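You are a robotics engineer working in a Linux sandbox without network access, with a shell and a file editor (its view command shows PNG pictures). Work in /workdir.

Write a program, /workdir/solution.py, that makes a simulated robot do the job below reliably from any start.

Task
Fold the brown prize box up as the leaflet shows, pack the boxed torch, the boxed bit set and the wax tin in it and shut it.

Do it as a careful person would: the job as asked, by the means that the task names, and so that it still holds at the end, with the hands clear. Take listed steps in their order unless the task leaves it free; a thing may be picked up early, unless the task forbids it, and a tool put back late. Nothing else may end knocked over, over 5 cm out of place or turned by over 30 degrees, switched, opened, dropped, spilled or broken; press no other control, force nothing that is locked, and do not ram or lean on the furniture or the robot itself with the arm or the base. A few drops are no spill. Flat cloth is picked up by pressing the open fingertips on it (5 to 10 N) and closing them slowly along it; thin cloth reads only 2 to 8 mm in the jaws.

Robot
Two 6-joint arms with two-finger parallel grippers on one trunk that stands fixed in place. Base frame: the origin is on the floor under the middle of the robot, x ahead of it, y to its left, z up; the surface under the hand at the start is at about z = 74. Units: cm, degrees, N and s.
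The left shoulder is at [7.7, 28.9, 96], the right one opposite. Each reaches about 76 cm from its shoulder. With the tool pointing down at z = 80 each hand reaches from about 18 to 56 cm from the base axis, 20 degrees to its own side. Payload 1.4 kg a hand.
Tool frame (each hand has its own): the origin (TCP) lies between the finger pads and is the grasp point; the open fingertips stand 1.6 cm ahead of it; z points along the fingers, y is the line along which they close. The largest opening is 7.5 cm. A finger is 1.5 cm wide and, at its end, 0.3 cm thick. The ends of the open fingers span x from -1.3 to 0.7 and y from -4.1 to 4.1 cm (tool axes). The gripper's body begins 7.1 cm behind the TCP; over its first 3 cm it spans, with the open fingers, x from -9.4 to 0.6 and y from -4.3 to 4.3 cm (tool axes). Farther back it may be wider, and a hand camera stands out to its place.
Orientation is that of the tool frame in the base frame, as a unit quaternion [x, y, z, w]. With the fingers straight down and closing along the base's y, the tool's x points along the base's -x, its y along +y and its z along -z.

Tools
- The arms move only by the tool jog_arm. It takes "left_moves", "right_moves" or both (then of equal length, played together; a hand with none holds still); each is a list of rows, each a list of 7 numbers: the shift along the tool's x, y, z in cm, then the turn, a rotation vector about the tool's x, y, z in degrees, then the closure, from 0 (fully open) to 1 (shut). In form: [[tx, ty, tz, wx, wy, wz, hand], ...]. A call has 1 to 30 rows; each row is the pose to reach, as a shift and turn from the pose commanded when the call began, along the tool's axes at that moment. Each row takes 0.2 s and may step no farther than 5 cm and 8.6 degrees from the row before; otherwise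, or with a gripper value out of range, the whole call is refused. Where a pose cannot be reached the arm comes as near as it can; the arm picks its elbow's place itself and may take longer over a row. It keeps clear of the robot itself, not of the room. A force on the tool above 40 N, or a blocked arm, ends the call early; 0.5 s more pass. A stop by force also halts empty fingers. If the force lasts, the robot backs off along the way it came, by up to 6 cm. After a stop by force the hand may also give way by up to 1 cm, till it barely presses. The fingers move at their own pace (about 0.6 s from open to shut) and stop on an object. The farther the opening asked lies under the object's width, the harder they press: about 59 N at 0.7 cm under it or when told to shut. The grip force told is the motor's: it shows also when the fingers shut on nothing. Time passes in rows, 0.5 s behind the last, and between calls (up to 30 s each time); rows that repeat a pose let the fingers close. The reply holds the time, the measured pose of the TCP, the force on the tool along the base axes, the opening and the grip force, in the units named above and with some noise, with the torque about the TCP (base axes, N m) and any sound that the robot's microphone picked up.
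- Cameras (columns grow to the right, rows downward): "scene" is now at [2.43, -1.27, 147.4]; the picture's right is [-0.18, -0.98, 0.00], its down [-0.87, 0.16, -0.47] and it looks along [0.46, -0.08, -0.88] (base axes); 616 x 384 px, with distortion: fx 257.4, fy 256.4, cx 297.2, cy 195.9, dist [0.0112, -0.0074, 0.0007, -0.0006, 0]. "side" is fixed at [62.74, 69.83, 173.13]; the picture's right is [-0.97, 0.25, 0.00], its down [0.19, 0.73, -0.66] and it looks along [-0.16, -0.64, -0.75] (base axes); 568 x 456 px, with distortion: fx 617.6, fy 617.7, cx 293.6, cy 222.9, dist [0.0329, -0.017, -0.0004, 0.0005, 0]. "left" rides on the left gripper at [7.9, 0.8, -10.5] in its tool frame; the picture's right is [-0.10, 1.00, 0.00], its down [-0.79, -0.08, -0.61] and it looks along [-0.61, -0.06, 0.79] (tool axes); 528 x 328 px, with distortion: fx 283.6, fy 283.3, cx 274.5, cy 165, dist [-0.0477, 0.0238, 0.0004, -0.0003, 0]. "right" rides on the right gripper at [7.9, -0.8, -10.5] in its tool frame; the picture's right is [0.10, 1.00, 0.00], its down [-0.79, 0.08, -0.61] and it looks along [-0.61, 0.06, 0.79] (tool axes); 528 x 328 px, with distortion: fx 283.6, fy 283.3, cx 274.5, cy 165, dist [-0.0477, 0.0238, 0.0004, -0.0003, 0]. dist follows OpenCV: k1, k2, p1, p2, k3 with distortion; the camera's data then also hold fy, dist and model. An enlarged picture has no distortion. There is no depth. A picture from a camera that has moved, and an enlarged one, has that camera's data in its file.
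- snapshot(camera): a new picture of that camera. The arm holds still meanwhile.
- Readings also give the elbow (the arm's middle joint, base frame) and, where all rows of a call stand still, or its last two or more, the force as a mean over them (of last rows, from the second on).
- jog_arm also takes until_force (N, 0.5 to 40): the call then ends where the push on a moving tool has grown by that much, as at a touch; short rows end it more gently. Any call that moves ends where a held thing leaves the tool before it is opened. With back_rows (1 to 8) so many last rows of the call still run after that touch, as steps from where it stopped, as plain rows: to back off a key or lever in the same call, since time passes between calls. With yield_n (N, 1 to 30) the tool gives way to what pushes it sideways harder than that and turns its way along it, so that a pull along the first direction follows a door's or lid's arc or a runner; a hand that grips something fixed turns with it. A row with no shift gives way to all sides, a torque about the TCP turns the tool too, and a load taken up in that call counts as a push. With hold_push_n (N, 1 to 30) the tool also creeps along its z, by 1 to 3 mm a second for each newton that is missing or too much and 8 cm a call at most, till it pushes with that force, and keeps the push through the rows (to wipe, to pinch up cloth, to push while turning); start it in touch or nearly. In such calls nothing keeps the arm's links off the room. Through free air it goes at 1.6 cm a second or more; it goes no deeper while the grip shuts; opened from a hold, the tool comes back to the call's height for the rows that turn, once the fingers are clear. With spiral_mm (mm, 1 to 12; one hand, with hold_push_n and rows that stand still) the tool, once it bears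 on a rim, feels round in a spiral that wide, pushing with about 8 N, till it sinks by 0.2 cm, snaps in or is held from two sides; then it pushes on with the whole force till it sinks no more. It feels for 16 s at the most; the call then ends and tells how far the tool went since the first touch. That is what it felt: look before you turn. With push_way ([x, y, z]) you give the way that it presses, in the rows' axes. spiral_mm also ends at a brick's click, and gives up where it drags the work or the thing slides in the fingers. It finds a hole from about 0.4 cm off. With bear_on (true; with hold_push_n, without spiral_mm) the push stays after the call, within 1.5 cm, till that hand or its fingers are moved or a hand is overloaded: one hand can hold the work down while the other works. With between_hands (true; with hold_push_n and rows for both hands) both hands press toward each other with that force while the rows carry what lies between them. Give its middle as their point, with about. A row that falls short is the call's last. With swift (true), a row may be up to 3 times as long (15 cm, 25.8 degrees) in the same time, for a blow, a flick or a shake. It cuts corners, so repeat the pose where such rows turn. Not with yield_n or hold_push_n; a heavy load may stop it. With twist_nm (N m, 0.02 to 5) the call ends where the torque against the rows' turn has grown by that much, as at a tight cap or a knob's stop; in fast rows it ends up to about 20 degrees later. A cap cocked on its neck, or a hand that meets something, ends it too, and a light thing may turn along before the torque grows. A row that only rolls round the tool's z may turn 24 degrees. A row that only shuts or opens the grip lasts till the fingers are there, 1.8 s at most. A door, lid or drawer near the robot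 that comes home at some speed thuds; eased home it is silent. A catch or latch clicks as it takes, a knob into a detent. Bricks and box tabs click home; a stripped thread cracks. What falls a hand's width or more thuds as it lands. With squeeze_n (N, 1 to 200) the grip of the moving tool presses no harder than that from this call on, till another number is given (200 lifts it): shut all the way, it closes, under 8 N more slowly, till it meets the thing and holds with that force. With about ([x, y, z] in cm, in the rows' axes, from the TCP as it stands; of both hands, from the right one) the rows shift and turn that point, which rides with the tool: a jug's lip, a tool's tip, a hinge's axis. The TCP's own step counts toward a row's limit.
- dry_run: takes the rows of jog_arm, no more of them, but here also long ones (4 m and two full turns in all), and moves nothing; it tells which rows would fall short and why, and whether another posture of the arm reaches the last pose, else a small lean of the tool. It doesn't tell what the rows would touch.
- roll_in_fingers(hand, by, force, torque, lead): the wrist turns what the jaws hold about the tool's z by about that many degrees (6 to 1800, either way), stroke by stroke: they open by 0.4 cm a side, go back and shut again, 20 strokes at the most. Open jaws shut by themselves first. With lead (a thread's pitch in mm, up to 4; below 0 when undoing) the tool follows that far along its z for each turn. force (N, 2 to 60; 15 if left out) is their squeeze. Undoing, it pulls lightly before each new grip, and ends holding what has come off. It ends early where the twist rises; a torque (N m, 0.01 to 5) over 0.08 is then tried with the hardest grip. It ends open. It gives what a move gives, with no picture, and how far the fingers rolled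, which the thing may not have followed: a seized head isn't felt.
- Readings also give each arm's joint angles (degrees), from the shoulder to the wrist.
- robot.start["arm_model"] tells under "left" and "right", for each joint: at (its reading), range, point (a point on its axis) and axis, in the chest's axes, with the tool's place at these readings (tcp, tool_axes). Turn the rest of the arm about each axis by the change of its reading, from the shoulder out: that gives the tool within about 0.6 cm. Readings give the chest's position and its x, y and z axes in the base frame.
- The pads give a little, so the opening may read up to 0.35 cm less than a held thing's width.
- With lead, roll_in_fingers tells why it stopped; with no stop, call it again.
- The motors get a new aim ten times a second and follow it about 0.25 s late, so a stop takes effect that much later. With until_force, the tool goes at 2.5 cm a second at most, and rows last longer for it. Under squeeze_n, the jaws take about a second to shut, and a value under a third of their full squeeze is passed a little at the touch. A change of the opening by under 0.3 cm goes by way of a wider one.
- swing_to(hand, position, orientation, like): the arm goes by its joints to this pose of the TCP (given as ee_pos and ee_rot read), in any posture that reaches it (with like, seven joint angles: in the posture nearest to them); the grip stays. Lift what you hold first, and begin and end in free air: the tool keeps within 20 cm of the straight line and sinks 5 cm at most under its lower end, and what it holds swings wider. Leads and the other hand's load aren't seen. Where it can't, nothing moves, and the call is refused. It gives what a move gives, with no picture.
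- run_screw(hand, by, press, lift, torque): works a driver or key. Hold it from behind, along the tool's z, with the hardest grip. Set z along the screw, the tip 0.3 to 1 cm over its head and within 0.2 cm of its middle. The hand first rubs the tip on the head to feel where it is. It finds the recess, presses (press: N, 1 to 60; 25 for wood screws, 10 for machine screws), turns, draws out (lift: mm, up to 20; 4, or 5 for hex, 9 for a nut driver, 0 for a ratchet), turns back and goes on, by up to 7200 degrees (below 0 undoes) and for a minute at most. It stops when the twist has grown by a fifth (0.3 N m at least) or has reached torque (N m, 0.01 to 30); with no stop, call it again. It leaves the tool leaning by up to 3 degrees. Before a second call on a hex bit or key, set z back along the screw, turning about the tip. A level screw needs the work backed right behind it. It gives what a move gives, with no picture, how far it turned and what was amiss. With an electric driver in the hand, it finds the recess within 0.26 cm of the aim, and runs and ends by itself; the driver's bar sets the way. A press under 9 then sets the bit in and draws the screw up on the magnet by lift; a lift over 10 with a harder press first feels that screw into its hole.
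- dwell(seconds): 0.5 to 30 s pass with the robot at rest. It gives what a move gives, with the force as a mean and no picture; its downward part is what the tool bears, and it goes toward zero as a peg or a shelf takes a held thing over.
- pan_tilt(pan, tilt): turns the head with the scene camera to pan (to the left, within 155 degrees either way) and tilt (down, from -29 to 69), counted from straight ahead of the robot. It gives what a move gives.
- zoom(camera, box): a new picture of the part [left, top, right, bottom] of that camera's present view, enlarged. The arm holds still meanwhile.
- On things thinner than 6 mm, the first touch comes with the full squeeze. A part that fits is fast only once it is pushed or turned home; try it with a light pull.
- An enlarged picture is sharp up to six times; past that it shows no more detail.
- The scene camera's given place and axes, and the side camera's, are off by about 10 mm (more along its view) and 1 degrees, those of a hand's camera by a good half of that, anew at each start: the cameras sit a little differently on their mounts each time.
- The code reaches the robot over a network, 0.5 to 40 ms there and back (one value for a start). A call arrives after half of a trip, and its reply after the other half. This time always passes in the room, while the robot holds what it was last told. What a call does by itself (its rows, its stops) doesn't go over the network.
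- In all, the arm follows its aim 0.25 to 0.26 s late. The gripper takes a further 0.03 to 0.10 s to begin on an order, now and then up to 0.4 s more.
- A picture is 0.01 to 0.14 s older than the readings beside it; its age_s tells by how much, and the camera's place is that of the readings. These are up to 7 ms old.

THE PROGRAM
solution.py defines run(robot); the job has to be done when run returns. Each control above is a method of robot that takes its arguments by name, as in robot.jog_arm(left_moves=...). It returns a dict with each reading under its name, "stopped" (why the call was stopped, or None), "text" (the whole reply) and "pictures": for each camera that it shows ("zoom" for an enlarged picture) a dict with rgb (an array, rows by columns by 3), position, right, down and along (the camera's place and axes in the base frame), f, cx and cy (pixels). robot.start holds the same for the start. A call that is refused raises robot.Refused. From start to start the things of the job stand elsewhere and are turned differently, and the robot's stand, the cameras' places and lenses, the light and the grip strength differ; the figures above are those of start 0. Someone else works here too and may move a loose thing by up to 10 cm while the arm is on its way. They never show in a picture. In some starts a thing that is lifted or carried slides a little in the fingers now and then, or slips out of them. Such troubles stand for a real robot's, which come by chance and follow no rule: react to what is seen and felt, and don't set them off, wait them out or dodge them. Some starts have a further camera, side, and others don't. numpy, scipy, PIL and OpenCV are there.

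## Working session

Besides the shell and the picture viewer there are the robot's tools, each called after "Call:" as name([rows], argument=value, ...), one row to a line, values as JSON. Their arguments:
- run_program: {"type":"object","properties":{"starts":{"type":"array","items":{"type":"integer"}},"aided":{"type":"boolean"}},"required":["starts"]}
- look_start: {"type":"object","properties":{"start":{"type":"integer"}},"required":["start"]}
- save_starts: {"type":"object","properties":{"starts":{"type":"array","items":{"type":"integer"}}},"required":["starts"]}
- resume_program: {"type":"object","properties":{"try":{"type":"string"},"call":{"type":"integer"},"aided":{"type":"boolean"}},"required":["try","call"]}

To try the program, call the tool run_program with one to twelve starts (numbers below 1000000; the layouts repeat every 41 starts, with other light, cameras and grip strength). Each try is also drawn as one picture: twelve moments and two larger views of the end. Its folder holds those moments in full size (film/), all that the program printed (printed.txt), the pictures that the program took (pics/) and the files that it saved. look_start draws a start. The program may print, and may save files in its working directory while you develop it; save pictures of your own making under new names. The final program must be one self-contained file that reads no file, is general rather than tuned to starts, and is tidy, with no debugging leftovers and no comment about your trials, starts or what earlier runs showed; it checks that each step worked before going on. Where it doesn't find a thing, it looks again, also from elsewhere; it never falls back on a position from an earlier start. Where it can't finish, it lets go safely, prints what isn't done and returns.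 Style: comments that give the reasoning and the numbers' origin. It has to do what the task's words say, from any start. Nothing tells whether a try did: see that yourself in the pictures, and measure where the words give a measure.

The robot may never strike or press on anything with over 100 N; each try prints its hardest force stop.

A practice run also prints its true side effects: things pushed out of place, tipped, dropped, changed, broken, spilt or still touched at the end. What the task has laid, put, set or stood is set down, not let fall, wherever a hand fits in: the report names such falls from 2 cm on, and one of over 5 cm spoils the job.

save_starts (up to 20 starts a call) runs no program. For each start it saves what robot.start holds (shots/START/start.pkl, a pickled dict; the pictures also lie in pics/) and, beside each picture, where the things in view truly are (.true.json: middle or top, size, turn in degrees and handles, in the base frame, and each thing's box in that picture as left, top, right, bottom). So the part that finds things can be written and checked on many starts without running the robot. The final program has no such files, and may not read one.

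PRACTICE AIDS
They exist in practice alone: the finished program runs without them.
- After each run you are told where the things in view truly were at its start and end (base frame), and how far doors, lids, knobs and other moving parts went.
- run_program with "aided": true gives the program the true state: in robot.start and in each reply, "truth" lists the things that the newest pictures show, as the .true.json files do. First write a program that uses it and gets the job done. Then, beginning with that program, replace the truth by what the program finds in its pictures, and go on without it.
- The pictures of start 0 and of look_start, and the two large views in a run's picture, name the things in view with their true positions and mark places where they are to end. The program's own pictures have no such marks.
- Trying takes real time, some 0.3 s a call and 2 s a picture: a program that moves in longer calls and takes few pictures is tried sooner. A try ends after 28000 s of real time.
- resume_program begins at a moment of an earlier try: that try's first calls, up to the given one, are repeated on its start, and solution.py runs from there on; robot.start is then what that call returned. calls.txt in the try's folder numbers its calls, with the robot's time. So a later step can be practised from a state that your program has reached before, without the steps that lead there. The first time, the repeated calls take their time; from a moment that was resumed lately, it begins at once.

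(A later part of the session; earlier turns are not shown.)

```bash
cd /workdir && cat src/70_fold.py
```

```text
# ------------------------------------------------------------------ folding
# A crease springs back to about 0.58 of the angle that it was held at, so flaps that must stand by
# themselves are folded well past upright.

SET_TIME = 5                    # a fold goes on setting for about this many seconds

SEATED = -3.3                   # at this rock one finger stands on the card and the other on the table

# Scooping a flap up with one finger. Each step gives the flap's angle, how far the fingertip is
# past the edge, and the share of the thrust along the card that lets friction carry the edge.
SCOOP = [(0, 0, 1), (10, 0, 1), (22, 0, 1), (35, 0.2, 0.7), (50, 0.5, 0.4), (70, 1.0, 0.1)]
# Creasing the inner wall in the jaws: the three creases' angles, the opening, and the force (inward,
# upward). Pressing the front wall back spares the middle crease, so that the wall's top stays in line
# with the front wall and later keeps the ears from slipping under the inner wall.
CREASING = [((72, 7, 6), 2, 3, -1.5), ((72, 7, 6), 0, 2, -2), ((90, 7, 6), 0, 2.5, -3), ((62, 13, 38), 0, -3, -4),
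            ((30, 11, 78), 0, -1, -5), ((46, 0, 48), 0, 0, 0), ((46, 0, 47), 3, 0, 0)]
THRUST = 9
GIVE = 0.025
CREASE_TORQUE = 21              # N cm, of one of the long creases

# Rolling a chain of panels over with a fingertip. Each step gives the angle of the first crease,
# that of the further ones together, the hand's rock, its opening, and the force (inward, upward)
# that a crease's 14 N cm asks for there. At first the finger also pushes along the card, so
# that friction carries the edge up. The jaws open to keep the front wall upright from outside
# while the inner wall goes down.
FRONT_RAISE = [(0, 0, -40, 0, 5, 0.5), (35, 0, -40, 0, 6, 2), (55, 0, -40, 0, 5.5, 2.5), (75, 0, -35, 0, 5.5, 1.5),
               (96, 0, -25, 0, 6.5, -1)]
FRONT_ROLL = [(0, 0, -40, 0, 0.5, 0), (70, 66, -42, 1.5, 1.8, -1.5), (78, 75, -44, 1, 1.5, -2.5), (92, 62, -44, 0.01, 3, -1.5),
              (90, 86, -30, 0.2, 0, -12), (89, 105, -22, 0.3, -1, -18), (89, 125, -14, 0.5, -1, -19),
              (90, 145, -8, 0.5, 0, -16), (90, 160, -4, 0.3, 0, -12), (90, 174, 0, 0.01, 0, -8)]
FRONT_ROLL_AGAIN = [FRONT_ROLL[0], (92, 86, -30, 0.01, 4, -1), (90, 105, -22, 0.1, 2.5, -8), *FRONT_ROLL[-4:]]
BACK_ROLL = [(0, 0, -14, 0, 0.5, 0.3), (33, 7, -22, 0, 1, 0.3), (45, 15, -35, 0, 1, 0), (55, 24, -50, 0, 1.3, -0.7),
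             (72, 24, -45, 0, 2, 0), (91, 24, -40, 0, 3, 0)]
LID_ROLL = [(0, 0, -32, 0, 0.5, 0), (62, 10, -42, 0, 1, -0.3), (76, 16, -42, 0, 1.5, 0), (86, 27, -40, 0, 1.8, -0.4),
            (89, 41, -36, 0, 1.6, -1.3)]
RIM_SPOTS = V(*product((-5, 0, 5), [7.0], [4.4]))


class Astride:
    """A hand whose jaws close across a crease. Its inner finger is the one toward the parent
    panel, and `rock` leans the hand that way, which raises the outer finger."""

    def __init__(self, crease, along, facing, tilt):
        self.frame, self.axes = crease @ Pose((0, along, 0)), tool(facing, tilt, 90)
        self.inside = 0         # how far from the crease the inner finger stands

    def pose(self, inner, rock, width):
        return lifted(self.frame @ Pose(inner, RY(rock)) @ Pose((-width / 2, 0, 0), self.axes))

    def hooking(self, outer, rock, width, force=(0, 0, 0)):
        """The stop with the outer fingertip at this place."""
        return stop(self.pose(outer + RY(rock) @ V(width, 0, 0), rock, width), width, self.frame.R @ force)

    def standing(self, rock, width, load=19, asked=None, share=0.0):
        """The stop with the inner finger on the parent panel; `share` of the load is on the outer one."""
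        pose = self.pose((self.inside, 0, CARD / 2 - SINK), rock, width)
        return stop(pose, width if asked is None else asked, self.frame.R @ V(0.17, 0, -1) * load,
                    self.frame @ V(self.inside - share * width, 0, 0))

    def clamping(self, rock, radius, opening=0.0, press=0.0):
        """The stop with the jaws round a flap that leans by `rock`, their tips this far from the crease."""
        return stop(lifted(self.frame @ Pose(R=RY(rock)) @ Pose((0, 0, radius), self.axes)), opening, V(0, 0, -press))


def sprung_back(held):
    return 0.63 * max(held - 11.5, 0)


def ways_astride(crease, places, tilts):
    for hand, along, facing, tilt in product(HANDS, places, (-90, 90), tilts):
        yield hand, Astride(crease, along, facing, tilt), abs(tilt) / 50 + abs(along - places[0]) / 60


def free_edge(card, first, last):
    """The outer corner of the last panel's free edge, seen from the first panel's crease,
    and that panel's slope."""
    frame = card.crease[first].inv() @ card.frame[last]
    return frame @ V(-PANELS[last].length, 0, -CARD / 2), (atan2(frame.R[0, 2], frame.R[0, 0]) + 45) % 360 - 45


def touching(card, name, spot, R, force=0.0, gap=0.0):
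    """The stop at which shut fingers with these axes, their tips at `spot` of a panel, just
    meet its outer face or its edge."""
    frame, panel = card.frame[name], PANELS[name]
    tip = Pose(frame @ spot, R)
    local = (frame.inv() @ tip) @ finger_edges(0)
    over = ((local[:, :2] > panel.low[:2]) & (local[:, :2] < panel.high[:2])).all(1)
    return stop(tip.shifted(-frame.R[:, 2] * (local[over, 2].max() + CARD / 2 + gap)), 0, force * frame.R[:, 2])


def cornering(card, name, way, force=0.0, slack=0.0, press=2.0, rock=None, width=None):
    """The stop with one fingertip on the shut side of the lid and the other on one of its flaps,
    2 cm from the crease. Less `rock` than the way's own lifts that other finger off."""
    *place, full_rock = way
    inside = 2.2 * cos(full_rock) / sin(-full_rock)
    if width is None:
        width = min((inside + CARD / 2 + 2 * cos(card.angles[name]) + slack) / cos(full_rock), FULL_OPENING)
    pose = Astride(card.crease[name] @ Pose(R=RX(180)), *place).pose((inside, 0, CARD / 2), rock or full_rock, width)
    return stop(pose, width, force * card.frame[name].R[:, 2] + press * card.frame["lid"].R[:, 2])


def roll_strokes(card, chain, steps, overlaps, places=(0, -3, 3)):
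    """Ways to take a chain of panels through these steps. The fingertip reaches `overlaps` cm
    past the free edge, which rests on the finger's back until the card is steeper than that."""
    first, *further = chain
    begun, bent = card.angles[first], sum(card.angles[name] for name in further)
    skipped = sum(step[0] < begun + 5 for step in steps[1:])
    steps, overlaps = steps[:1] + steps[1 + skipped:], overlaps[:1] + overlaps[1 + skipped:]
    cards, tips, widths = [], [], []
    for (angle, bend, rock, slack, *_), overlap in zip(steps, overlaps):
        bend = max(bend, bent)
        nearer = np.interp(bend, (50, 105, 140, 180), (0, 8, 24, 58)) if len(further) > 1 else bend
        cards.append(card.bent(dict(zip(chain, (max(angle, begun), nearer, bend - nearer)))))
        edge, slope = free_edge(cards[-1], first, chain[-1])
        slope = max(slope, 101 + rock)          # the finger tapers by 11 degrees
        tips.append(edge + RY(slope) @ V(overlap, 0, 0) - V(0.2 * max(sin(slope), 0), 0, 0))
        widths.append(slack and slack + (CARD / 2 + tips[-1] @ RY(angle)[:, 2]) / sin(angle - rock))
    strokes = []
    for hand, way, cost in ways_astride(card.crease[first], places, range(-40, 41, 10)):
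        stops = [stop(way.pose(tip, rock, width), width, way.frame.R @ V(inward, 0, upward))
                 for tip, width, (_, _, rock, _, inward, upward) in zip(tips, widths, steps)]
        beside = stop(way.pose(tips[0] - V(1.2 + overlaps[0] / 2, 0, 0), steps[0][2], 0), 0)
        strokes.append(Stroke(hand, [up(beside, 5), beside, *stops, up(stops[-1], 5)],
                              [card] * 2 + cards + cards[-1:], cost / 2, way))
    return allowed(strokes, [*chain, "inner wall", "lid flap"])


def front_strokes(card):
    """Ways to roll the front wall. One that has sprung back from an earlier roll is curled so far that
    a push on the inner wall would jam it on the ears; then the outer finger rights the wall first."""
    places, overlaps = (0, -4, 4, -6.3, 6.3), [0.9] * 7 + [1.0, 1.2, 1.2]
    if card.angles["wall top"] + card.angles["inner wall"] < 75:
        return roll_strokes(card, FRONT_CHAIN, FRONT_ROLL, overlaps, places)
    strokes = roll_strokes(card.bent(dict(zip(FRONT_CHAIN, (50, 0, 75)))), FRONT_CHAIN, FRONT_ROLL_AGAIN, overlaps[3:], places)
    angles = min(card.angles["front wall"], 55) - 18, 60, 78, 94, 94
    for stroke in strokes:
        righting = [stroke.detail.hooking(RY(angle) @ V(-3.1, 0, -CARD / 2), -42, width, V(force, 0, 0))
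                    for angle, width, force in zip(angles, (7, 7, 7, 7, 4.2), (0, 1.5, 3.5, 5, 5))]
        stroke.stops[:3] = [stop(righting[0][0] @ Pose((0, 0, -6)), 7), *righting]
        stroke.cards[:3] = [card, card, *[card.bent({"front wall": angle}) for angle in angles[1:]]]
        stroke.shared = len(stroke.stops)
    return strokes


class Folder(Survey):
    def begin_pinned(self, strokes, spots=FLOOR_SPOTS, force=HOLD_FORCE):
        """Choose among strokes, pin the box with the other hand and go to the stroke's start."""
        if not strokes:
            raise NoRoom("no hand can get there")
        cards = [strokes[0].cards[k] for k in np.linspace(0, strokes[0].shared - 1, 5).astype(int)]
        stroke, hold = self.best_pair(strokes, [hold for hand in HANDS for hold in self.holds(hand, cards, spots, force)])
        self.approach({hold.hand: hold.stops[0], stroke.hand: stroke.stops[0]})
        self.pin(hold)
        return stroke, hold

    def lift_stroke(self, name, lifts):
        """Raise a flat flap: the inner finger pins the card, the outer one is squeezed against the
        flap's cut edge, and rocking the hand carries that up by friction. Each lift leaves the
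        edge higher, so the next takes it deeper in the jaws and gets farther."""
        edge, angle = free_edge(self.card, name, name)
        length, inside, strokes = PANELS[name].length, min(7.05 + edge[0], 4.2), []
        for hand, way, cost in ways_astride(self.card.crease[name], (0, -2, 2), (0, -10, 10, -20, 20)):
            way.inside = inside
            stops = [up(way.standing(-3, 7.5), 6), way.standing(-3, 7.5), way.standing(14, 4.4), up(way.standing(8, 7.5), 6)]
            reach = np.linalg.norm(way.frame.p - self.arms[hand].foot)          # the less stretched arm is the stiffer
            strokes.append(Stroke(hand, stops, [self.card] * 4, cost + reach / 200, way))
        stroke = self.best_alone(allowed(strokes, [name, PANELS[name].parent]))
        hand, arm, at = stroke.hand, self.arms[stroke.hand], stroke.detail.standing
        narrow = inside + 0.2
        self.approach({hand: stroke.stops[0]})
        self.go(hand, up(at(SEATED, 7.5), 1.0))
        self.settle(hand, tolerance=0.25)
        for _ in range(lifts + 2):
            # A flat flap offers only 3 mm to hold, so it needs the most squeeze, and a share
            # of the press to keep the outer finger right down on the table.
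            squeeze, press, share = (np.interp(angle, (4, 18), ends) for ends in ((14, 10), (21, 18), (0.35, 0)))
            width = inside + length * cos(angle)
            self.go(hand, at(SEATED, 7.5, 0), at(SEATED, 7.5, 2.5, share=0.5), at(SEATED, width, 2.5, share=0.5),
                    at(SEATED, width, 14, share=share), speed=2.5)
            arm.asked_opening = narrow
            self.go(hand, *[at(SEATED, width - 0.3, load, narrow, share) for load in (14, 14, 14, 16, 18, press)], squeeze_n=5)
            self.note('| sq', hand, name)
            seated = arm.opening - length * cos(angle - SEATED)
            for rock in SEATED, 9 if angle < 4 else 14:
                slant = np.degrees(np.arcsin(min(sin(angle - SEATED) + inside / length * (sin(rock) - sin(SEATED)), 0.9)))
                width = max(seated * cos(rock) + length * cos(slant), narrow)
                self.go(hand, at(rock, width, press, narrow, share * (rock < 0)), speed=1.2, squeeze_n=squeeze)
            self.note(rock, hand, name)
            if arm.opening > max(width - 0.9, narrow + 0.3):          # else the jaws have slid over the edge
                self.wait(SET_TIME / 2)
                angle, lifts = sprung_back(rock + slant), lifts - 1
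            arm.asked_opening = arm.opening
            self.go(hand, at(rock / 2, 7.5, 8), up(at(0, 7.5), 0.8), speed=6, squeeze_n=200)
            if not lifts:
                break
        self.go(hand, stroke.stops[-1])

    def clamp_stroke(self, name, most):
        """Shut the jaws on a flap whose edge is off the table, and lean it over toward `most`.
        The edge sticks on the outer pad while the inner finger slides out along the card and rights it."""
        edge, angle = free_edge(self.card, name, name)
        length, strokes = PANELS[name].length, []
        for (hand, way, cost), first, last in product(ways_astride(self.card.crease[name], (0, -2, 2), range(-30, 31, 15)),
                                                      (-16, -10, -4), range(most - 90, 15, -8)):
            # The inner finger needs room in the fold.
            depth = min((edge[2] + CARD / 2) / cos(first), length - np.interp(last, (35, 60), (0.7, 1.3)))
            tip, slants = edge - RY(first) @ V(0, 0, depth), np.linspace(min(angle - first, 80), 90, 5)
            over = way.hooking(tip - V(0.8, 0, 0), first, 2.4 - edge[0])
            closing = [way.hooking(tip + RY(first + slant - angle) @ edge - edge, first,
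                                   (depth * cos(slant) + CARD) / sin(slant), V(0, 0, -4)) for slant in slants]
            leaning = [way.clamping(rock, length - depth, 0, 4) for rock in np.linspace(first, last, 5)]
            stops = [up(over, 5), over, *closing, *leaning, *[way.clamping(0, length - depth, wide) for wide in (0, 4)],
                     way.clamping(0, length + 2.5, 4)]
            strokes.append(Stroke(hand, stops, [self.card] * len(stops),
                                  cost / 2 + (most - 90 - last) / 40 + max(45 - angle + first, 0) / 60))
        stroke = self.best_alone(allowed(strokes, [name, PANELS[name].parent]))
        hand = stroke.hand
        self.approach({hand: stroke.stops[0]})
        self.go(hand, stroke.stops[1], stroke.stops[1])
        self.go(hand, *stroke.stops[2:8], speed=2)
        self.note(self.arms[hand].opening, hand, name)
        self.go(hand, *stroke.stops[8:-3], speed=4)
        self.wait(SET_TIME - 1)
        self.note(self.arms[hand].opening, hand, name)
        self.go(hand, *stroke.stops[-3:], speed=6)

    def crease_strokes(self):
        edge, _ = free_edge(self.card, "front wall", "inner wall")
        begun, low = self.card.angles["front wall"], edge[2] < 1.3
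        steps = [(begun, 0, np.interp(edge[2], (1.2, 2.5), (1, 0.3)))] + [step for step in SCOOP if step[0] > begun + 3]
        cards = [self.card.bent({"front wall": angle}) for angle, *_ in steps]
        later = [self.card.bent(dict(zip(FRONT_CHAIN, angles))) for angles, *_ in CREASING]
< truncated lines 235-302 >
...],
                                  [self.card] * 2 + cards + cards[-1:] * 2, (abs(first) + abs(last)) / 250))
        spots = V(*FLOOR_SPOTS, *RIM_SPOTS, *product((-5, 0, 5), (-18, 14.5), [CARD]))
        spots = spots[self.card.distance(self.card.pose @ spots, ["floor", "lid", "wall top", "inner wall"]) < 0.3]
        stroke, hold = self.begin_pinned(allowed(strokes, [name]), spots)
        self.go(stroke.hand, *stroke.stops[1:3], stroke.stops[2], *stroke.stops[3:-3], speed=6)
        self.wait(SET_TIME - 1)
        self.note('held', stroke.hand, name, side)
        self.go(stroke.hand, *stroke.stops[-3:-1], *stroke.stops[-2:], speed=7)
        self.unpin(hold)

    def raise_stroke(self):
        stroke, hold = self.begin_pinned(roll_strokes(self.card, FRONT_CHAIN[:2], FRONT_RAISE, [0.9] * len(FRONT_RAISE)))
        self.go(stroke.hand, stroke.stops[1])
        self.go(stroke.hand, *stroke.stops[2:-1], speed=4)
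        self.wait(SET_TIME - 1)
        self.peek()
        self.go(stroke.hand, up(stroke.stops[-3], 0), up(stroke.stops[-3], 7))
        self.unpin(hold)

    def front_stroke(self):
        """Roll the front wall over the ears with one hand. Then the other presses on its top while
        the first pinches the double wall, until the tabs click into their slots."""
        strokes = front_strokes(self.card)
        rolled, presses = strokes[0].cards[-1].bent({name: 88 for name in ROLLED if name not in FRONT_CHAIN}), []
        for hand in HANDS:
            for press in self.holds(hand, [rolled], V((-7.2, 7.2, 4.75), (7.2, 7.2, 4.75)), V(0, 0, -28)):
                _, across, slant = abs(self.card.pose.R.T @ press.stops[1][0].R[:, 0])
                press.add_cost(0.2 * (1 - across) + 0.4 * slant)        # the fingertips should lie across the narrow top
                presses.append(press)
        touched, ends = [*FRONT_CHAIN, "near front ear", "far front ear"], []
        for stroke in allowed(strokes, touched):
            self.rate(stroke)
        for pinch in (stroke.stops[-2] for stroke in strokes if stroke.hand == "left"):
            # Having rolled the wall, the hand may lean another way to make room for the other.
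            if leading := [stroke for stroke in strokes if stroke.score > -np.inf and (stroke.stops[-2][0].gap(pinch[0]) < V(1, 85)).all()]:
                best = max(leading, key=lambda stroke: stroke.score)
                lean = best.stops[-2][0].gap(pinch[0])[1]
                ends.append(Stroke(best.hand, [pinch, pinch, up(pinch, 8)], [rolled] * 3, 1 - best.score + lean / 300,
                                   [stroke for stroke in leading if stroke.hand == best.hand], shared=2))
        end, press = self.best_pair(allowed(ends, touched), allowed(presses, touched))
        hand, pinch = end.hand, end.stops[0][0]
        if self.card.rolled:
            self.approach({hand: up(stop(pinch, 3.5), 6)})
            self.go(hand, pinch)
        else:
            along = (self.card.pose.inv() @ pinch.p)[0]
            stroke, hold = self.begin_pinned(end.detail, FLOOR_SPOTS[abs(FLOOR_SPOTS[:, 0] - along) < 4.6])
            self.clicked = False
            self.roll_over(stroke)
            self.go(hand, end.stops[0])
            self.card = rolled
            self.unpin(hold)
        self.lock_tabs(hand, pinch, press)

    def roll_over(self, stroke):
        hand, extra = stroke.hand, 0
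        self.go(hand, stroke.stops[1])
        self.settle(hand)
        self.go(hand, *stroke.stops[2:-7], speed=3)
        self.note('', hand, *FRONT_CHAIN, 'near front ear')
        # The ears spring up under the wall's top; press on until the fingertip is as low as it should be.
        for pose, opening, push in stroke.stops[-7:-1]:
            for _ in range(6):
                self.go(hand, (pose, opening, push - V(0, 0, extra, 0, 0, 0)), speed=3)
                high = self.arms[hand].tip.p[2] - pose.p[2] + GIVE * (extra - push[2])
                extra = np.clip(extra + 4 * (high - 0.3), 0, 9)
                if high < 0.45:
                    break
            self.note(int(extra), hand, *FRONT_CHAIN, 'near front ear', 'near side')

    def lock_tabs(self, hand, pinch, press):
        presser, top, landed = self.arms[press.hand], press.stops[1], False
        self.travel({press.hand: press.stops[0]})
        for narrowest in 0.8, 0.8, 0.7, 0.9, 0.8, 0.7, 0.6:
            if not landed:
                self.go(press.hand, up(top, 1.2))
                self.realign(press.hand)
                self.settle(press.hand)
                self.go(press.hand, up(top, 0), up(top, 0), speed=4)
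            self.go(press.hand, top)
            self.go(hand, *[stop(pinch, narrowest, V(0, 0, -3))] * 2, speed=0.3)
            self.note(narrowest, hand, *FRONT_CHAIN)
            self.go(hand, *[stop(pinch, 1.3, V(0, 0, -3))] * 2)
            if self.clicked:
                break
            # The presser starts afresh if it has slid off the narrow top, or the tabs may have gone past their slots.
            landed = abs(self.card.pose.R.T @ (presser.tip.p - top[0].p))[1:].max() < 0.6 and narrowest != 0.7
            if not landed:
                self.withdraw(press.hand, max(top[0].p[2] + 1.5 - presser.tip.p[2], 0), 0)
        self.go(hand, *[stop(pinch, 2.5)] * 2)
        self.unpin(press)
        self.rest(press.hand)
        wide = 2.5 if self.clicked else FULL_OPENING         # a wall that springs back must not wedge in the jaws
        self.go(hand, stop(pinch, wide), stop(pinch, wide), up(stop(pinch, wide), 8))

    def lid_lift(self):
        """Lift the lid by a wing, so that it springs back to lie clear of the table."""
        angles = np.linspace((self.card.angles["back wall"], self.card.angles["lid"]), (50, 6), 5)
        cards = [self.card.bent({"back wall": wall, "lid": lid}) for wall, lid in angles]
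        turns, strokes = angles.sum(1) - angles[0].sum(), []
        for hand, side, facing, tilt, place in product(HANDS, SIDES, (-90, 90), (-30, -20, -10, 0), (-22, -19)):
            wing = side + " wing"
            spot = PANELS[wing].flat.inv() @ V(9.5 * SIDES[side], place, CARD / 2)
            stops = [stop(Pose(card.frame[wing] @ spot, card.pose.R @ tool(facing, tilt + 0.85 * turn, 90)), 3.5)
                     for card, turn in zip(cards, turns)]
            strokes.append(Stroke(hand, [stop(stops[0][0] @ Pose((0, 0, -6)), 3.5), *stops], [cards[0], *cards]))
        stroke, hold = self.begin_pinned(allowed(strokes, ["lid", "near wing", "far wing"]))
        hand, poses = stroke.hand, [place[0] for place in stroke.stops[1:]]
        self.go(hand, stroke.stops[1], stroke.stops[1], *[stop(poses[0], 0)] * 3, *poses[1:], speed=7, squeeze_n=20)
        self.wait(SET_TIME - 1)
        self.peek()
        self.go(hand, poses[3], poses[2], stop(poses[2], 3.5), poses[2], poses[2] @ Pose((0, 0, -6)), squeeze_n=200)
        self.card = cards[2]
        self.unpin(hold)

    def back_stroke(self):
        stroke, hold = self.begin_pinned(roll_strokes(self.card, BACK_CHAIN, BACK_ROLL, [1.5, 1.5, 2.5] + [10.5] * 3))
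        for place in stroke.stops[1:-1]:
            self.go(stroke.hand, place, speed=6)
            self.note('', stroke.hand, *BACK_CHAIN)
        self.wait(SET_TIME - 1)
        self.peek()
        eased = stroke.stops[-4][0]             # ease the lid back to where it stands by itself
        self.go(stroke.hand, stroke.stops[-3], stop(eased), eased.shifted(self.card.pose.R @ V(0, -3, 0)), speed=6)
        self.card = self.card.bent({"back wall": sprung_back(90), "lid": sprung_back(25)})
        self.unpin(hold)

    def pushes(self, hand, name, spot, cards, forces):
        """Ways to bring shut fingers up to a panel's outer face and push on it through these states."""
        strokes = []
        for R, cost in self.attitudes(hand, cards[0].frame[name] @ spot):
            beside = touching(cards[0], name, spot, R, gap=1.2)
            stops = [touching(card, name, spot, R, force) for card, force in zip(cards, forces)]
            standoff = np.linalg.norm(stops[1][0].p - cards[1].frame[name] @ spot)
            strokes.append(Stroke(hand, [stop(beside[0] @ Pose((0, 0, -2)), 0), beside, *stops], cards[:1] * 2 + cards,
                                  cost + standoff / 3))
        return allowed(strokes, [name, "lid"])

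    def together(self, right, left, speed=3):
        self.run({"right": self.line("right", [right], speed), "left": self.line("left", [left], speed)})

    def shut_stroke(self):
        if self.card.lid_turn < 137:        # beyond that the wings are inside already
            self.tuck_wings()
            self.wary = False
        self.tuck_flap()

    def tuck_wings(self):
        """The wings spring out too far to pass the sides. So the right hand brings the lid over,
        reaches round its edge with one finger, and the two hands squeeze both wings in at once."""
        cards = [self.card.bent({"back wall": 89, "lid": lid, **dict.fromkeys(WINGS if wings else (), wings)})
                 for lid, wings in ((41, 0), (41, 94), (64, 94))]
        forces, grips = (0, 2.5, 2), []
        for way in product([0], (-90, 90), range(-30, 31, 10), (-24, -30)):
            turning = [cornering(cards[0], "near wing", way, slack=1.1, rock=rock, width=width)
                       for rock, width in ((5, 0), (5, None), (None, None))]
            stops = [cornering(card, "near wing", way, force) for card, force in zip(cards, forces)]
            grips.append(Stroke("right", turning + stops, cards[:1] * 3 + cards, abs(way[2]) / 100, way))
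        grip, push = self.best_pair(allowed(grips, ["lid", "near wing", "near side"]),
                                    self.pushes("left", "far wing", V(-2, 0, 0), cards, forces))
        along = (self.card.crease["lid"].inv() @ grip.stops[0][0].p)[1]
        strokes = roll_strokes(self.card, BACK_CHAIN, LID_ROLL, [3] + [7.3] * (len(LID_ROLL) - 1), places=[along])
        for stroke in strokes:
            stroke.stops[-1] = grip.stops[0]
        stroke, hold = self.begin_pinned([stroke for stroke in strokes if stroke.hand == "right"], RIM_SPOTS,
                                         self.card.pose.R @ V(0, -3, -12))
        for place in stroke.stops[1:] + grip.stops[1:3]:
            self.go("right", place, speed=5)
            self.note('', "right", *BACK_CHAIN, *WINGS)
        self.card = cards[0]
        self.go("left", up(hold.stops[-2], 0), hold.stops[-2][0] @ Pose((0, 0, -3)))
        self.travel({"left": push.stops[0]})
        for pair in zip(grip.stops[2:], push.stops[1:]):
            self.together(*pair)
            self.peek(w=26)
        self.card = cards[-1].bent(dict.fromkeys(WINGS, 87))
        freed = [cornering(self.card, "near wing", grip.detail, slack=1.5, rock=rock, width=width)
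                 for rock, width in ((None, None), (5, None), (5, 0))]
        self.together(freed[0], push.stops[0])
        self.go("right", *freed[1:], touching(self.card, "lid", V(-7.1, along, 0), stroke.stops[-3][0].R, 2), speed=5)

    def tuck_flap(self):
        """The left hand takes the lid over and bends its flap in, while the right one backs the box."""
        cards = [self.card, *[self.card.bent({"back wall": 89, "lid": lid, "lid flap": flap})
                              for lid, flap in ((67, 108), (83, 104))]]
        shut, forces, grips = cards[-1].bent({"lid": 91, "lid flap": 90}), (0, 2.2, 1.8), []
        for way in product((0, -3, 3), (-90, 90), range(-30, 31, 15), (-25, -35, -45)):
            over = cornering(self.card, "lid flap", way, slack=1.5, press=0)
            stops = [cornering(card, "lid flap", way, force) for card, force in zip(cards, forces)]
            pressing = [cornering(card, "lid flap", way, slack=1, rock=rock, press=press)
                        for card, rock, press in ((cards[-1], None, 3), (cards[-1], 5, 3), (shut, 5, 6))]
            grips.append(Stroke("left", [up(over, 4), over, *stops, *pressing, up(pressing[-1], 5)],
                                cards[:1] * 2 + cards + cards[-1:] * 2 + [shut] * 2,
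                                abs(way[0]) / 30 + abs(way[2]) / 100 - (way[3] + 25) / 100, way, shared=3))
        touched = ["lid", "lid flap", *FRONT_CHAIN]
        holding = self.arms["right"].target
        still = Stroke("right", [stop(holding, 0)] * 2, [self.card] * 2)
        grip, _ = self.best_pair(allowed(grips, touched), allowed([still], ["lid"]))
        along = (self.card.frame["back wall"].inv() @ grip.stops[1][0].p)[1]
        fence, _ = self.best_pair(self.pushes("right", "back wall", V(-3, along, 0), cards, forces),
                                  allowed([Stroke("left", grip.stops, grip.cards)], touched))
        self.approach({"left": grip.stops[0]})
        self.go("left", grip.stops[1], speed=5)
        self.go("right", holding @ Pose((0, 0, -4)))
        self.travel({"right": fence.stops[0]})
        for pair in zip(fence.stops[1:] + [fence.stops[2]], grip.stops[1:]):
            self.together(*pair)
            self.peek(w=26)
        self.go("left", *grip.stops[-3:-1], speed=3)
        self.go("right", fence.stops[1], fence.stops[0])
        self.wait(SET_TIME)
        self.peek(w=26)
        self.go("left", up(grip.stops[-2], 0), grip.stops[-1], speed=3)
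        self.card = shut

    def drag(self, goal):
        """Slide the blank to a new pose under a fingertip of each hand."""
        cards = [Card(self.card.pose.toward(goal, share), self.card.angles) for share in (0, 0.1, 0.5, 1)]
        left, right = self.best_pair(self.holds("left", cards, FLOOR_SPOTS[1::2], V(0, 0, -7)),
                                     self.holds("right", cards, V((0, -19, CARD), (4, -15, CARD)), V(0, 0, -7)))
        self.approach({hold.hand: hold.stops[0] for hold in (left, right)})
        self.pin(left, right)
        self.run({hold.hand: self.line(hold.hand, hold.stops[2:-1], 6) for hold in (left, right)})
        self.card = cards[-1]
        self.unpin(left, right)

    def slide(self, goal):
        """Once the sides stand fast, one hand can take the box by a side and slide it to a new pose."""
        cards = [Card(self.card.pose.toward(goal, share), self.card.angles) for share in (0, 0, 0.5, 1, 1)]
        strokes = []
        for side in "near side", "far side":
            for hand, way, cost in ways_astride(self.card.crease[side], (0, -3, 3), range(-30, 31, 15)):
                grip = self.card.pose.inv() @ way.clamping(0, 2.9)[0]
                stops = [up(stop(card.pose @ grip, 2), height) for card, height in zip(cards, (4.5, 0, 0, 0, 4.5))]
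                strokes += allowed([Stroke(hand, stops, cards, cost)], [side])
        stroke = self.best_alone(strokes)
        hand, (above, first, middle, last, away) = stroke.hand, stroke.stops
        self.approach({hand: above})
        self.go(hand, first, stop(first[0], 0), first[0], middle[0], last[0], last[0], last, last, away, speed=7)
        self.card = cards[-1]
```

```bash
cd /workdir && cat dev/harness.py; cat build.sh; ls runs/070_start2 | head -50; pgrep -af mock; cat tmp/m1.txt; sed -n 232,305p src/70_fold.py
```

```text
# ================================================================== development harness
import pickle, glob, os, traceback, time as _time
np.set_printoptions(precision=2, suppress=True, linewidth=170)
import builtins
LOG=None
def print(*a,**k):
    builtins.print(*a,**{**k,"flush":True},file=LOG)
real_run=run
class Spy:
    def __init__(s, robot):
        s._r=robot; s.start=robot.start; s.Refused=robot.Refused; s.n=0; s.t=robot.start.get('time',0); s.truth={}; s.fresh=[]; s.note(robot.start)
    def note(s,r):
        s.t=r.get('time',s.t); s.last=r
        if r.get('truth'):
            s.fresh=r['truth']
            if not hasattr(s,'rich') or sum(t['name'].endswith(('side','front wall','back wall')) for t in s.fresh)>1: s.rich=s.fresh
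            for t in r['truth']: s.truth[t['name']]=t
    def __getattr__(s,name):
        f=getattr(s._r,name)
        def call(**k):
            r=f(**k); s.n+=1; s.note(r)
            if name in('jog_arm','dwell','swing_to'):
                for l in r['text'].split('\n'):
                    if not l.startswith(('time','left_','right_','chest','head pan','left joints allow','right joints allow','stops so far')): print(f'  >>[{s.n}]',l[:150])
            return r
        return call
def short(n): return ''.join(w[0] for w in n[16:].split()).upper()
def angles(spy):
    return ' '.join(f"{short(t['name'])}={t['now']:.0f}" for t in sorted(spy.fresh,key=lambda t:t['name']) if 'now' in t and abs(t['now'])>0.5 and t['name'].startswith('brown'))+' '+' '.join(f"box{t['centre']} {t['yaw']} {t['tilt']}" for t in spy.fresh if t['name']=='brown prize box')
def enc(o):
    if isinstance(o,View): return ('__obj__','View',enc({k:(v if k!='rgb' else v.shape) for k,v in vars(o).items() if k in('rgb','pose','focal','centre','dist','cast')}))
    if type(o).__module__==Pose.__module__ and hasattr(o,'__dict__'): return ('__obj__',type(o).__name__,enc(vars(o)))
    if isinstance(o,dict): return {k:enc(v) for k,v in o.items()}
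    if isinstance(o,list): return [enc(v) for v in o]
    if type(o) is tuple: return tuple(enc(v) for v in o)
    if isinstance(o,np.ndarray): return o.copy()
    return o
def dec(o):
    if type(o) is tuple and len(o)==3 and isinstance(o[0],str) and o[0]=='__obj__':
        x=object.__new__(globals()[o[1]]); x.__dict__.update(dec(o[2]))
        if o[1]=='View' and type(x.rgb) is tuple: x.rgb=np.zeros(x.rgb,np.uint8)
        return x
    if isinstance(o,dict): return {k:dec(v) for k,v in o.items()}
    if isinstance(o,list): return [dec(v) for v in o]
    if type(o) is tuple: return tuple(dec(v) for v in o)
    return o
STATES={}
def keep(job):
    r=job.robot; STATES[r.n]=dict(n=r.n,t=r.t,truth=dict(r.truth),key=[*job.arms['left'].read_pose.p,*job.arms['right'].read_pose.p],state=enc({k:v for k,v in vars(job).items() if k not in('robot','last_look')}))
def mark(job,name):
    keep(job); print(f'== {name}: call {job.robot.n} t {job.robot.t}')
def load_state(cls,robot,d):
    if isinstance(d,str): d=pickle.load(open(d,'rb'))
    job=object.__new__(cls); job.__dict__.update(dec(d['state'])); job.robot=robot; job._card=vars(job).get('card') or job._card; robot.n=d['n']; robot.truth={**d['truth'],**robot.truth}
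    if 'mock' in vars(robot._r):
        for h,a in job.arms.items(): robot._r.put(h,a.commanded.p,a.commanded.R)
    return job
def state_of(run,n):
    return pickle.load(open(glob.glob(f'/workdir/runs/{run:03d}_*/states.pkl')[0],'rb'))[n]
def resume(cls,robot):
    """find the logged state that matches robot.start"""
    if 'mock' in vars(robot._r): return load_state(cls,robot,state_of(*robot._r.at))
    key=V(*robot.start['left_ee_pos'],*robot.start['right_ee_pos'])
    for f in sorted(glob.glob('/workdir/runs/*/index.pkl'))[::-1]:
        hits=[n for n,t,k in pickle.load(open(f,'rb')) if abs(t-robot.start['time'])<0.06 and abs(key-k).max()<0.15]
        if hits:
            print('resumed',f.split('/')[-2],hits[-1]); return load_state(cls,robot,pickle.load(open(f.replace('index','states'),'rb'))[hits[-1]])
    raise Exception('no state')
def run(robot):
    global LOG
    if not hasattr(robot,'mock') or 'mock' not in vars(robot): LOG=open('log.txt','w')
    robot=Spy(robot); t0=_time.time()
    try: script(robot)
    finally:
        pickle.dump(STATES,open('states.pkl','wb')); pickle.dump([(n,d['t'],d['key']) for n,d in STATES.items()],open('index.pkl','wb'))
        builtins.print(f'end call {robot.n} t {robot.t} cpu {_time.process_time():.0f}')
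def peek(job,tag,at=(0,0,2),w=40,cam='side'):
    if cam in HANDS: job.hand_view(cam)
    elif cam in job.lenses:
        L=job.lenses[cam]; P=job.card.pose@V(*at); c=L.project(P); size=V(*L.rgb.shape[1::-1]); h=size/size[0]*w/2*L.focal[0]/(L.pose.inv()@P)[2]
        c=np.clip(c,h,size-h); im=job.robot.zoom(camera=cam,box=[float(v) for v in (*(c-h),*(c+h))])["pictures"]["zoom"]["rgb"]; cv2.imwrite(f"peek_{job.robot.n:04d}.png",cv2.putText(im[...,::-1].copy(),str(job.robot.n),(4,22),0,0.8,(0,255,255),2))
    B=job.card.pose.inv(); keep(job)
    print(f'[{job.robot.n}]',tag,*[f"{h[0]}{(B@a.tip).p.round(1)}e{(B.R@(a.tip.p-a.target.p)).round(1)}o{a.opening:.1f}F{(B.R@a.felt).round().astype(int)}" for h,a in job.arms.items() if abs(a.aim-a.parked).max()>3 and (a.push[2]>-15 or a.opening>0.3)],brief(true_card(job.robot.truth.values()),job.card) if job.robot.truth else '')
def true_box(job):
    t=job.robot.truth['brown prize box']; return on_table(*t['centre'][:2],t['yaw']-180)
def now(job,n): return job.robot.truth['brown prize box '+n]['now']
TN=lambda n:'brown prize box '+n.replace('near','right').replace('far','left').replace('wing','lid wing')
def true_card(things,old=None):
    T={t['name']:t for t in things}; ang=dict(old.angles) if old else {}
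    ang.update({n:T[TN(n)]['now'] for n in PANELS if TN(n) in T})
    c=Card(Pose(),ang); src=[];dst=[]
    for n,p in PANELS.items():
        k='brown prize box' if n=='floor' else TN(n)
        if k in T and (n in('floor','near side','far side','front wall','back wall') or TN(p.parent) in T and n in('lid','near front ear','far front ear','near back ear','far back ear')): src.append((c.frame[n]@((p.low+p.high)/2))[:2]); dst.append(T[k]['centre'][:2])
    src=np.array(src);dst=np.array(dst); a=src-src.mean(0);b=dst-dst.mean(0)
    yaw=atan2((a[:,0]*b[:,1]-a[:,1]*b[:,0]).sum(),(a*b).sum()); p=dst.mean(0)-RZ(yaw)[:2,:2]@src.mean(0)
    return Card(on_table(*p,yaw),ang)
def brief(c,old=None): return f"({c.pose.p[0]:.1f},{c.pose.p[1]:.1f},{c.pose.yaw:.1f}) "+' '.join(f"{''.join(w[0] for w in n.split()) if 'wing' not in n else n[0]+'W'}={a:.0f}" for n,a in c.angles.items() if abs(a-(old.angles[n] if old else 0))>1.5)
VIEWS=[]
class Logged:
    def take(s,r):
        super().take(r); keep(s)
    @property
    def mock(s): return 'mock' in vars(s.robot._r)
    def log_view(s,v,cam):
        if not s.mock:
            keep(s); pickle.dump(dict(n=s.robot.n,cam=cam,rgb=v.rgb,focal=v.focal,centre=v.centre,dist=v.dist,p=v.pose.p,R=v.pose.R,fresh=s.robot.fresh),open(f'view_{s.robot.n:04d}.pkl','wb'))
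        return v
    def head_view(s,*a,**k): return s.log_view(super().head_view(*a,**k),'scene')
    def hand_view(s,h): return s.log_view(super().hand_view(h),h)
    def peek(s,at=(0,0,3),w=36,cam='side'):
        if not s.mock: peek(s,'',at,w,cam)
    def note(s,tag,hand,*names):
        a=s.arms[hand]; print(f"{tag}:"+','.join(f"{s.robot.truth[TN(n)]['now']:.0f}" if TN(n) in s.robot.truth else '' for n in dict.fromkeys(names))+(f"/{a.opening:.1f}" if a.push[2]<-15 else 'e%.1f,%.1f'%tuple((s.card.crease[names[0]].R.T@(a.tip.p-a.target.p))[::2])),end=' ')
    def noted(s,best):
        B=s.card.pose.inv(); print('<%.2f'%best[0],*[f"{k.hand[0]}{(B@k.stops[1][0].p)[:2].round().astype(int)}z{(-10*B.R@k.stops[1][0].R[:,2])[:2].round().astype(int)}" for k in best[1:]],end='> ')
    def note_cal(s,arm,shots,offs): print('cal',arm.name,*['%d/%.1f'%(len(o),np.sqrt(np.mean(o**2))) for o in offs],arm.errors[:9].round(1))
    def note_fit(s,m): print('fit%.0f'%m,end=' ')
    def note_gain(s,g): print('gain%.1f'%g*int(g>0.3),end=' ')
    def note_grip(s,item,seen,arm): print('grip',arm.opening,seen and (seen.p-item.pose.p)[:2].round(1),end=' ')
    def note_trouble(s,e): print('TROUBLE',type(e).__name__,str(e)[:120]); s.summary+='!'+type(e).__name__[0]; s.peek()
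    def note_step(s,what,goal=None):
        keep(s); print(f'#{s.robot.n}',what.replace(' the',''),brief(Card(goal)) if goal else '',end=' ')
        s.summary+=' '+what[:2]+''.join(w[0] for w in what.split()[2:]).upper()
    summary=''
    def observe(s,*g):
        super().observe(*g); print(f'\n   => [{s.robot.n} {s.robot.t:.0f}s]',brief(s.card,g[-1]),end=' ')
        if s.robot.truth:
            c=Card(true_card(s.robot.rich,s.card).pose,true_card(s.robot.truth.values(),s.card).angles)
            if not hasattr(s,'fix'): s.fix=s.card.pose@c.pose.inv()
            print('T',brief(Card(s.fix@c.pose,c.angles),s.card),end=' ')
        if 40<s.card.lid_turn<80: print(*[(s.card.pose.inv()@i.pose).p[:2].round(1) for i in s.items],end='')
        print(); keep(s)
def true_items(job):
    for it in job.items:
        t=job.robot.truth.get(it.name)
        if t: it.pose=job.fix@Pose(t['centre'],RZ(t['yaw']))
def upgrade(job):
    job.card=Card(job.box); job.backdrop=job.box@Pose((15.7,0,0)); job.fix=job.box@true_card(job.robot.truth.values()).pose.inv()
    job.items=[i.at(None) for i in ITEMS]; true_items(job)
    for a in job.arms.values(): a.push=np.zeros(6); a.parked=V(a.side*25,-20,112,70,0,0)
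def tight(job):
    L=job.lenses['side']; uv=L.project(job.card.corners); size=V(*L.rgb.shape[1::-1])
    return [float(v) for v in (*np.clip(uv.min(0)-8,0,size),*np.clip(uv.max(0)+8,0,size))]
#!/bin/bash
# usage: build.sh [dev script]   (no argument: final program)
cd /workdir
if [ -z "$1" ]; then cat src/*.py > solution.py; else cat src/*.py dev/harness.py $1 > solution.py; fi
calls.txt
film
film.png
index.pkl
log.txt
peek_0069.png
peek_0106.png
peek_0128.png
peek_0220.png
peek_0232.png
peek_0244.png
peek_0256.png
peek_0268.png
peek_0280.png
peek_0306.png
peek_0333.png
peek_0362.png
peek_0389.png
peek_0471.png
peek_0495.png
peek_0758.png
pics
printed.txt
solution.py
states.pkl
view_0003.pkl
view_0005.pkl
view_0006.pkl
view_0007.pkl
view_0009.pkl
view_0011.pkl
view_0013.pkl
view_0015.pkl
view_0017.pkl
view_0019.pkl
view_0021.pkl
view_0024.pkl
view_0026.pkl
view_0028.pkl
view_0030.pkl
view_0032.pkl
view_0036.pkl
view_0037.pkl
view_0039.pkl
view_0041.pkl
view_0043.pkl
view_0045.pkl
view_0047.pkl
view_0049.pkl
view_0051.pkl
2 e18 beFWr1 shLr2r9l8r7 T726 cpu46
7 e27 (41,-10,-4)l10 beFFE!the_hands_ha (35,-10,0)l10 roFWl2l9 (35,-7,16)l10 T773 cpu55
1 e33 (47,-10,-4)l10 beNSr2 (41,-10,-4)l10 beFFE!the_hands_ha (41,-13,4)l10 beFFEr2 crIWl2 (41,-7,16)r10 T776 cpu55
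0 e28 (42,-14,-4)l9 beFFE!the_hands_ha (40,-18,-4)l10 beFFEr0 (41,-12,-4)l9 crIWl1 (36,-8,16)r10 T790 cpu63
        steps = [(begun, 0, np.interp(edge[2], (1.2, 2.5), (1, 0.3)))] + [step for step in SCOOP if step[0] > begun + 3]
        cards = [self.card.bent({"front wall": angle}) for angle, *_ in steps]
        later = [self.card.bent(dict(zip(FRONT_CHAIN, angles))) for angles, *_ in CREASING]
        ways, strokes = ways_astride(self.card.crease["front wall"], (0, -2, 2), range(-30, 31, 15)), []
        for (hand, way, cost), (lean, wide) in product(ways, ((-25, 3), (-12, 3.5), (-4, 7.5))):
            stops = []
            for angle, past, share in steps:
                rock = np.interp(angle, (10, 50), (lean, -5))
                past, turn = max(past, min((edge[2] + CARD / 2) / cos(rock), 1.5)), RY(angle - begun)
                tip = turn @ edge + RY(max(angle, 90 + rock)) @ V(past, 0, 0)
                touch = tip if angle > 90 + rock else turn @ edge
                lever = np.cross(V(0, 1, 0), touch) / (touch @ touch) * min((angle - begun) / 15, 1)
                force = CREASE_TORQUE * lever - min(share, steps[0][2]) * THRUST * unit(touch)
                if angle > 30:
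                    force[2] = min(force[2], -2.5)
                if not stops:           # the fingertip slides up to the edge on the table
                    tip, press = tip - V(0, 0, 0.2 * low), V(2.5, 0, -3) * low
                    beside = way.hooking(tip - V(0.9, 0, 0), rock, wide, press * V(0, 0, 0.7))
                    stops, force = [up(beside, 5), beside, way.hooking(tip, rock, wide, press)], force + press
                stops.append(way.hooking(tip, rock, np.interp(angle, (22, 70), (wide, min(wide, 3.5))), force))
            for card, (_, width, inward, upward) in zip(later, CREASING):
                end, slope = free_edge(card, "front wall", "inner wall")
                stops.append(way.hooking(end + RY(slope) @ V(2.0, 0, 0), slope - 90, width, V(inward, 0, upward)))
            strokes.append(Stroke(hand, [*stops, up(stops[-1], 5)], [self.card] * 3 + cards + later + later[-1:],
                                  cost / 2 + (25 + lean) / 80))
        return allowed(strokes, ["floor", *FRONT_CHAIN])

    def crease_stroke(self):
        """Scoop the front wall up by the inner wall's edge, then take that in the jaws and crease it."""
        inward = self.card.crease["front wall"].R[:, 0]
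        # The pin stands in line with the thrust, or the box would turn, and on the floor, or that would tip up.
        stroke, hold = self.begin_pinned(self.crease_strokes(), V(*product((-3, 0, 3), [-5], [CARD])),
                                         V(0, 0, -20) - 0.5 * THRUST * inward)
        hand, stops = stroke.hand, stroke.stops
        self.go(hand, up(stops[1], 1))
        self.settle(hand, tolerance=0.2)

        def carried_to(place):
            self.go(hand, place, speed=2)
            self.note('|', hand, *FRONT_CHAIN)
            return (self.arms[hand].tip.p - place[0].p) @ inward < 1.8      # a finger that has lost the edge runs on

        for _ in range(4):
            self.go(hand, *stops[1:4], speed=3)
            if all(map(carried_to, stops[4:6])):
                break
            self.go(hand, up(stops[4], 1), up(stops[1], 1.5))
        else:
            raise Trouble("the finger did not catch the inner wall")
        self.go(hand, *stops[6:-5], speed=3)
        self.note('', hand, *FRONT_CHAIN)
        self.wait(SET_TIME - 2)
        self.go(hand, *stops[-5:-3], speed=3)
        self.wait(SET_TIME - 1)
        self.note('', hand, *FRONT_CHAIN)
        self.go(hand, *stops[-3:], speed=5)
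        self.unpin(hold)

    def ear_stroke(self, name, most):
        """Turn an ear in with the jaws loosely round it. They also keep its side from tipping
        inward, which would jam the ear's corner on the card below."""
        side, angles = PANELS[name].parent, self.card.angles
        turns = V(*np.linspace(angles[name], most, 7), sprung_back(most) + 10)
        cards = [self.card.bent({name: turn, side: max(angles[side], 84)}) for turn in turns]
        upright = Pose((-3, 0, 0), RX(-90 * np.sign(cards[0].frame[name].R[2, 1]))) @ Pose((0, 0, -0.2))
        strokes, tilts = [], (0, -18, 18, -36, 36)
        for hand, facing, first, last in product(HANDS, (0, 180), tilts, tilts):
            sweep = [stop(card.frame[name] @ upright @ Pose(R=tool(facing, np.interp(turn, (0, most), (first, last)))), 0.45)
                     for card, turn in zip(cards, turns)]
            before, after = stop(sweep[0][0], 3), stop(sweep[-1][0], 2.4)
            strokes.append(Stroke(hand, [up(before, 3.5), before, *sweep, after, up(after, 4)],
                                  [self.card] * 2 + cards + cards[-1:] * 2, (abs(first) + abs(last)) / 250))
        spots = V(*FLOOR_SPOTS, *RIM_SPOTS, *product((-5, 0, 5), (-18, 14.5), [CARD]))
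        spots = spots[self.card.distance(self.card.pose @ spots, ["floor", "lid", "wall top", "inner wall"]) < 0.3]
```

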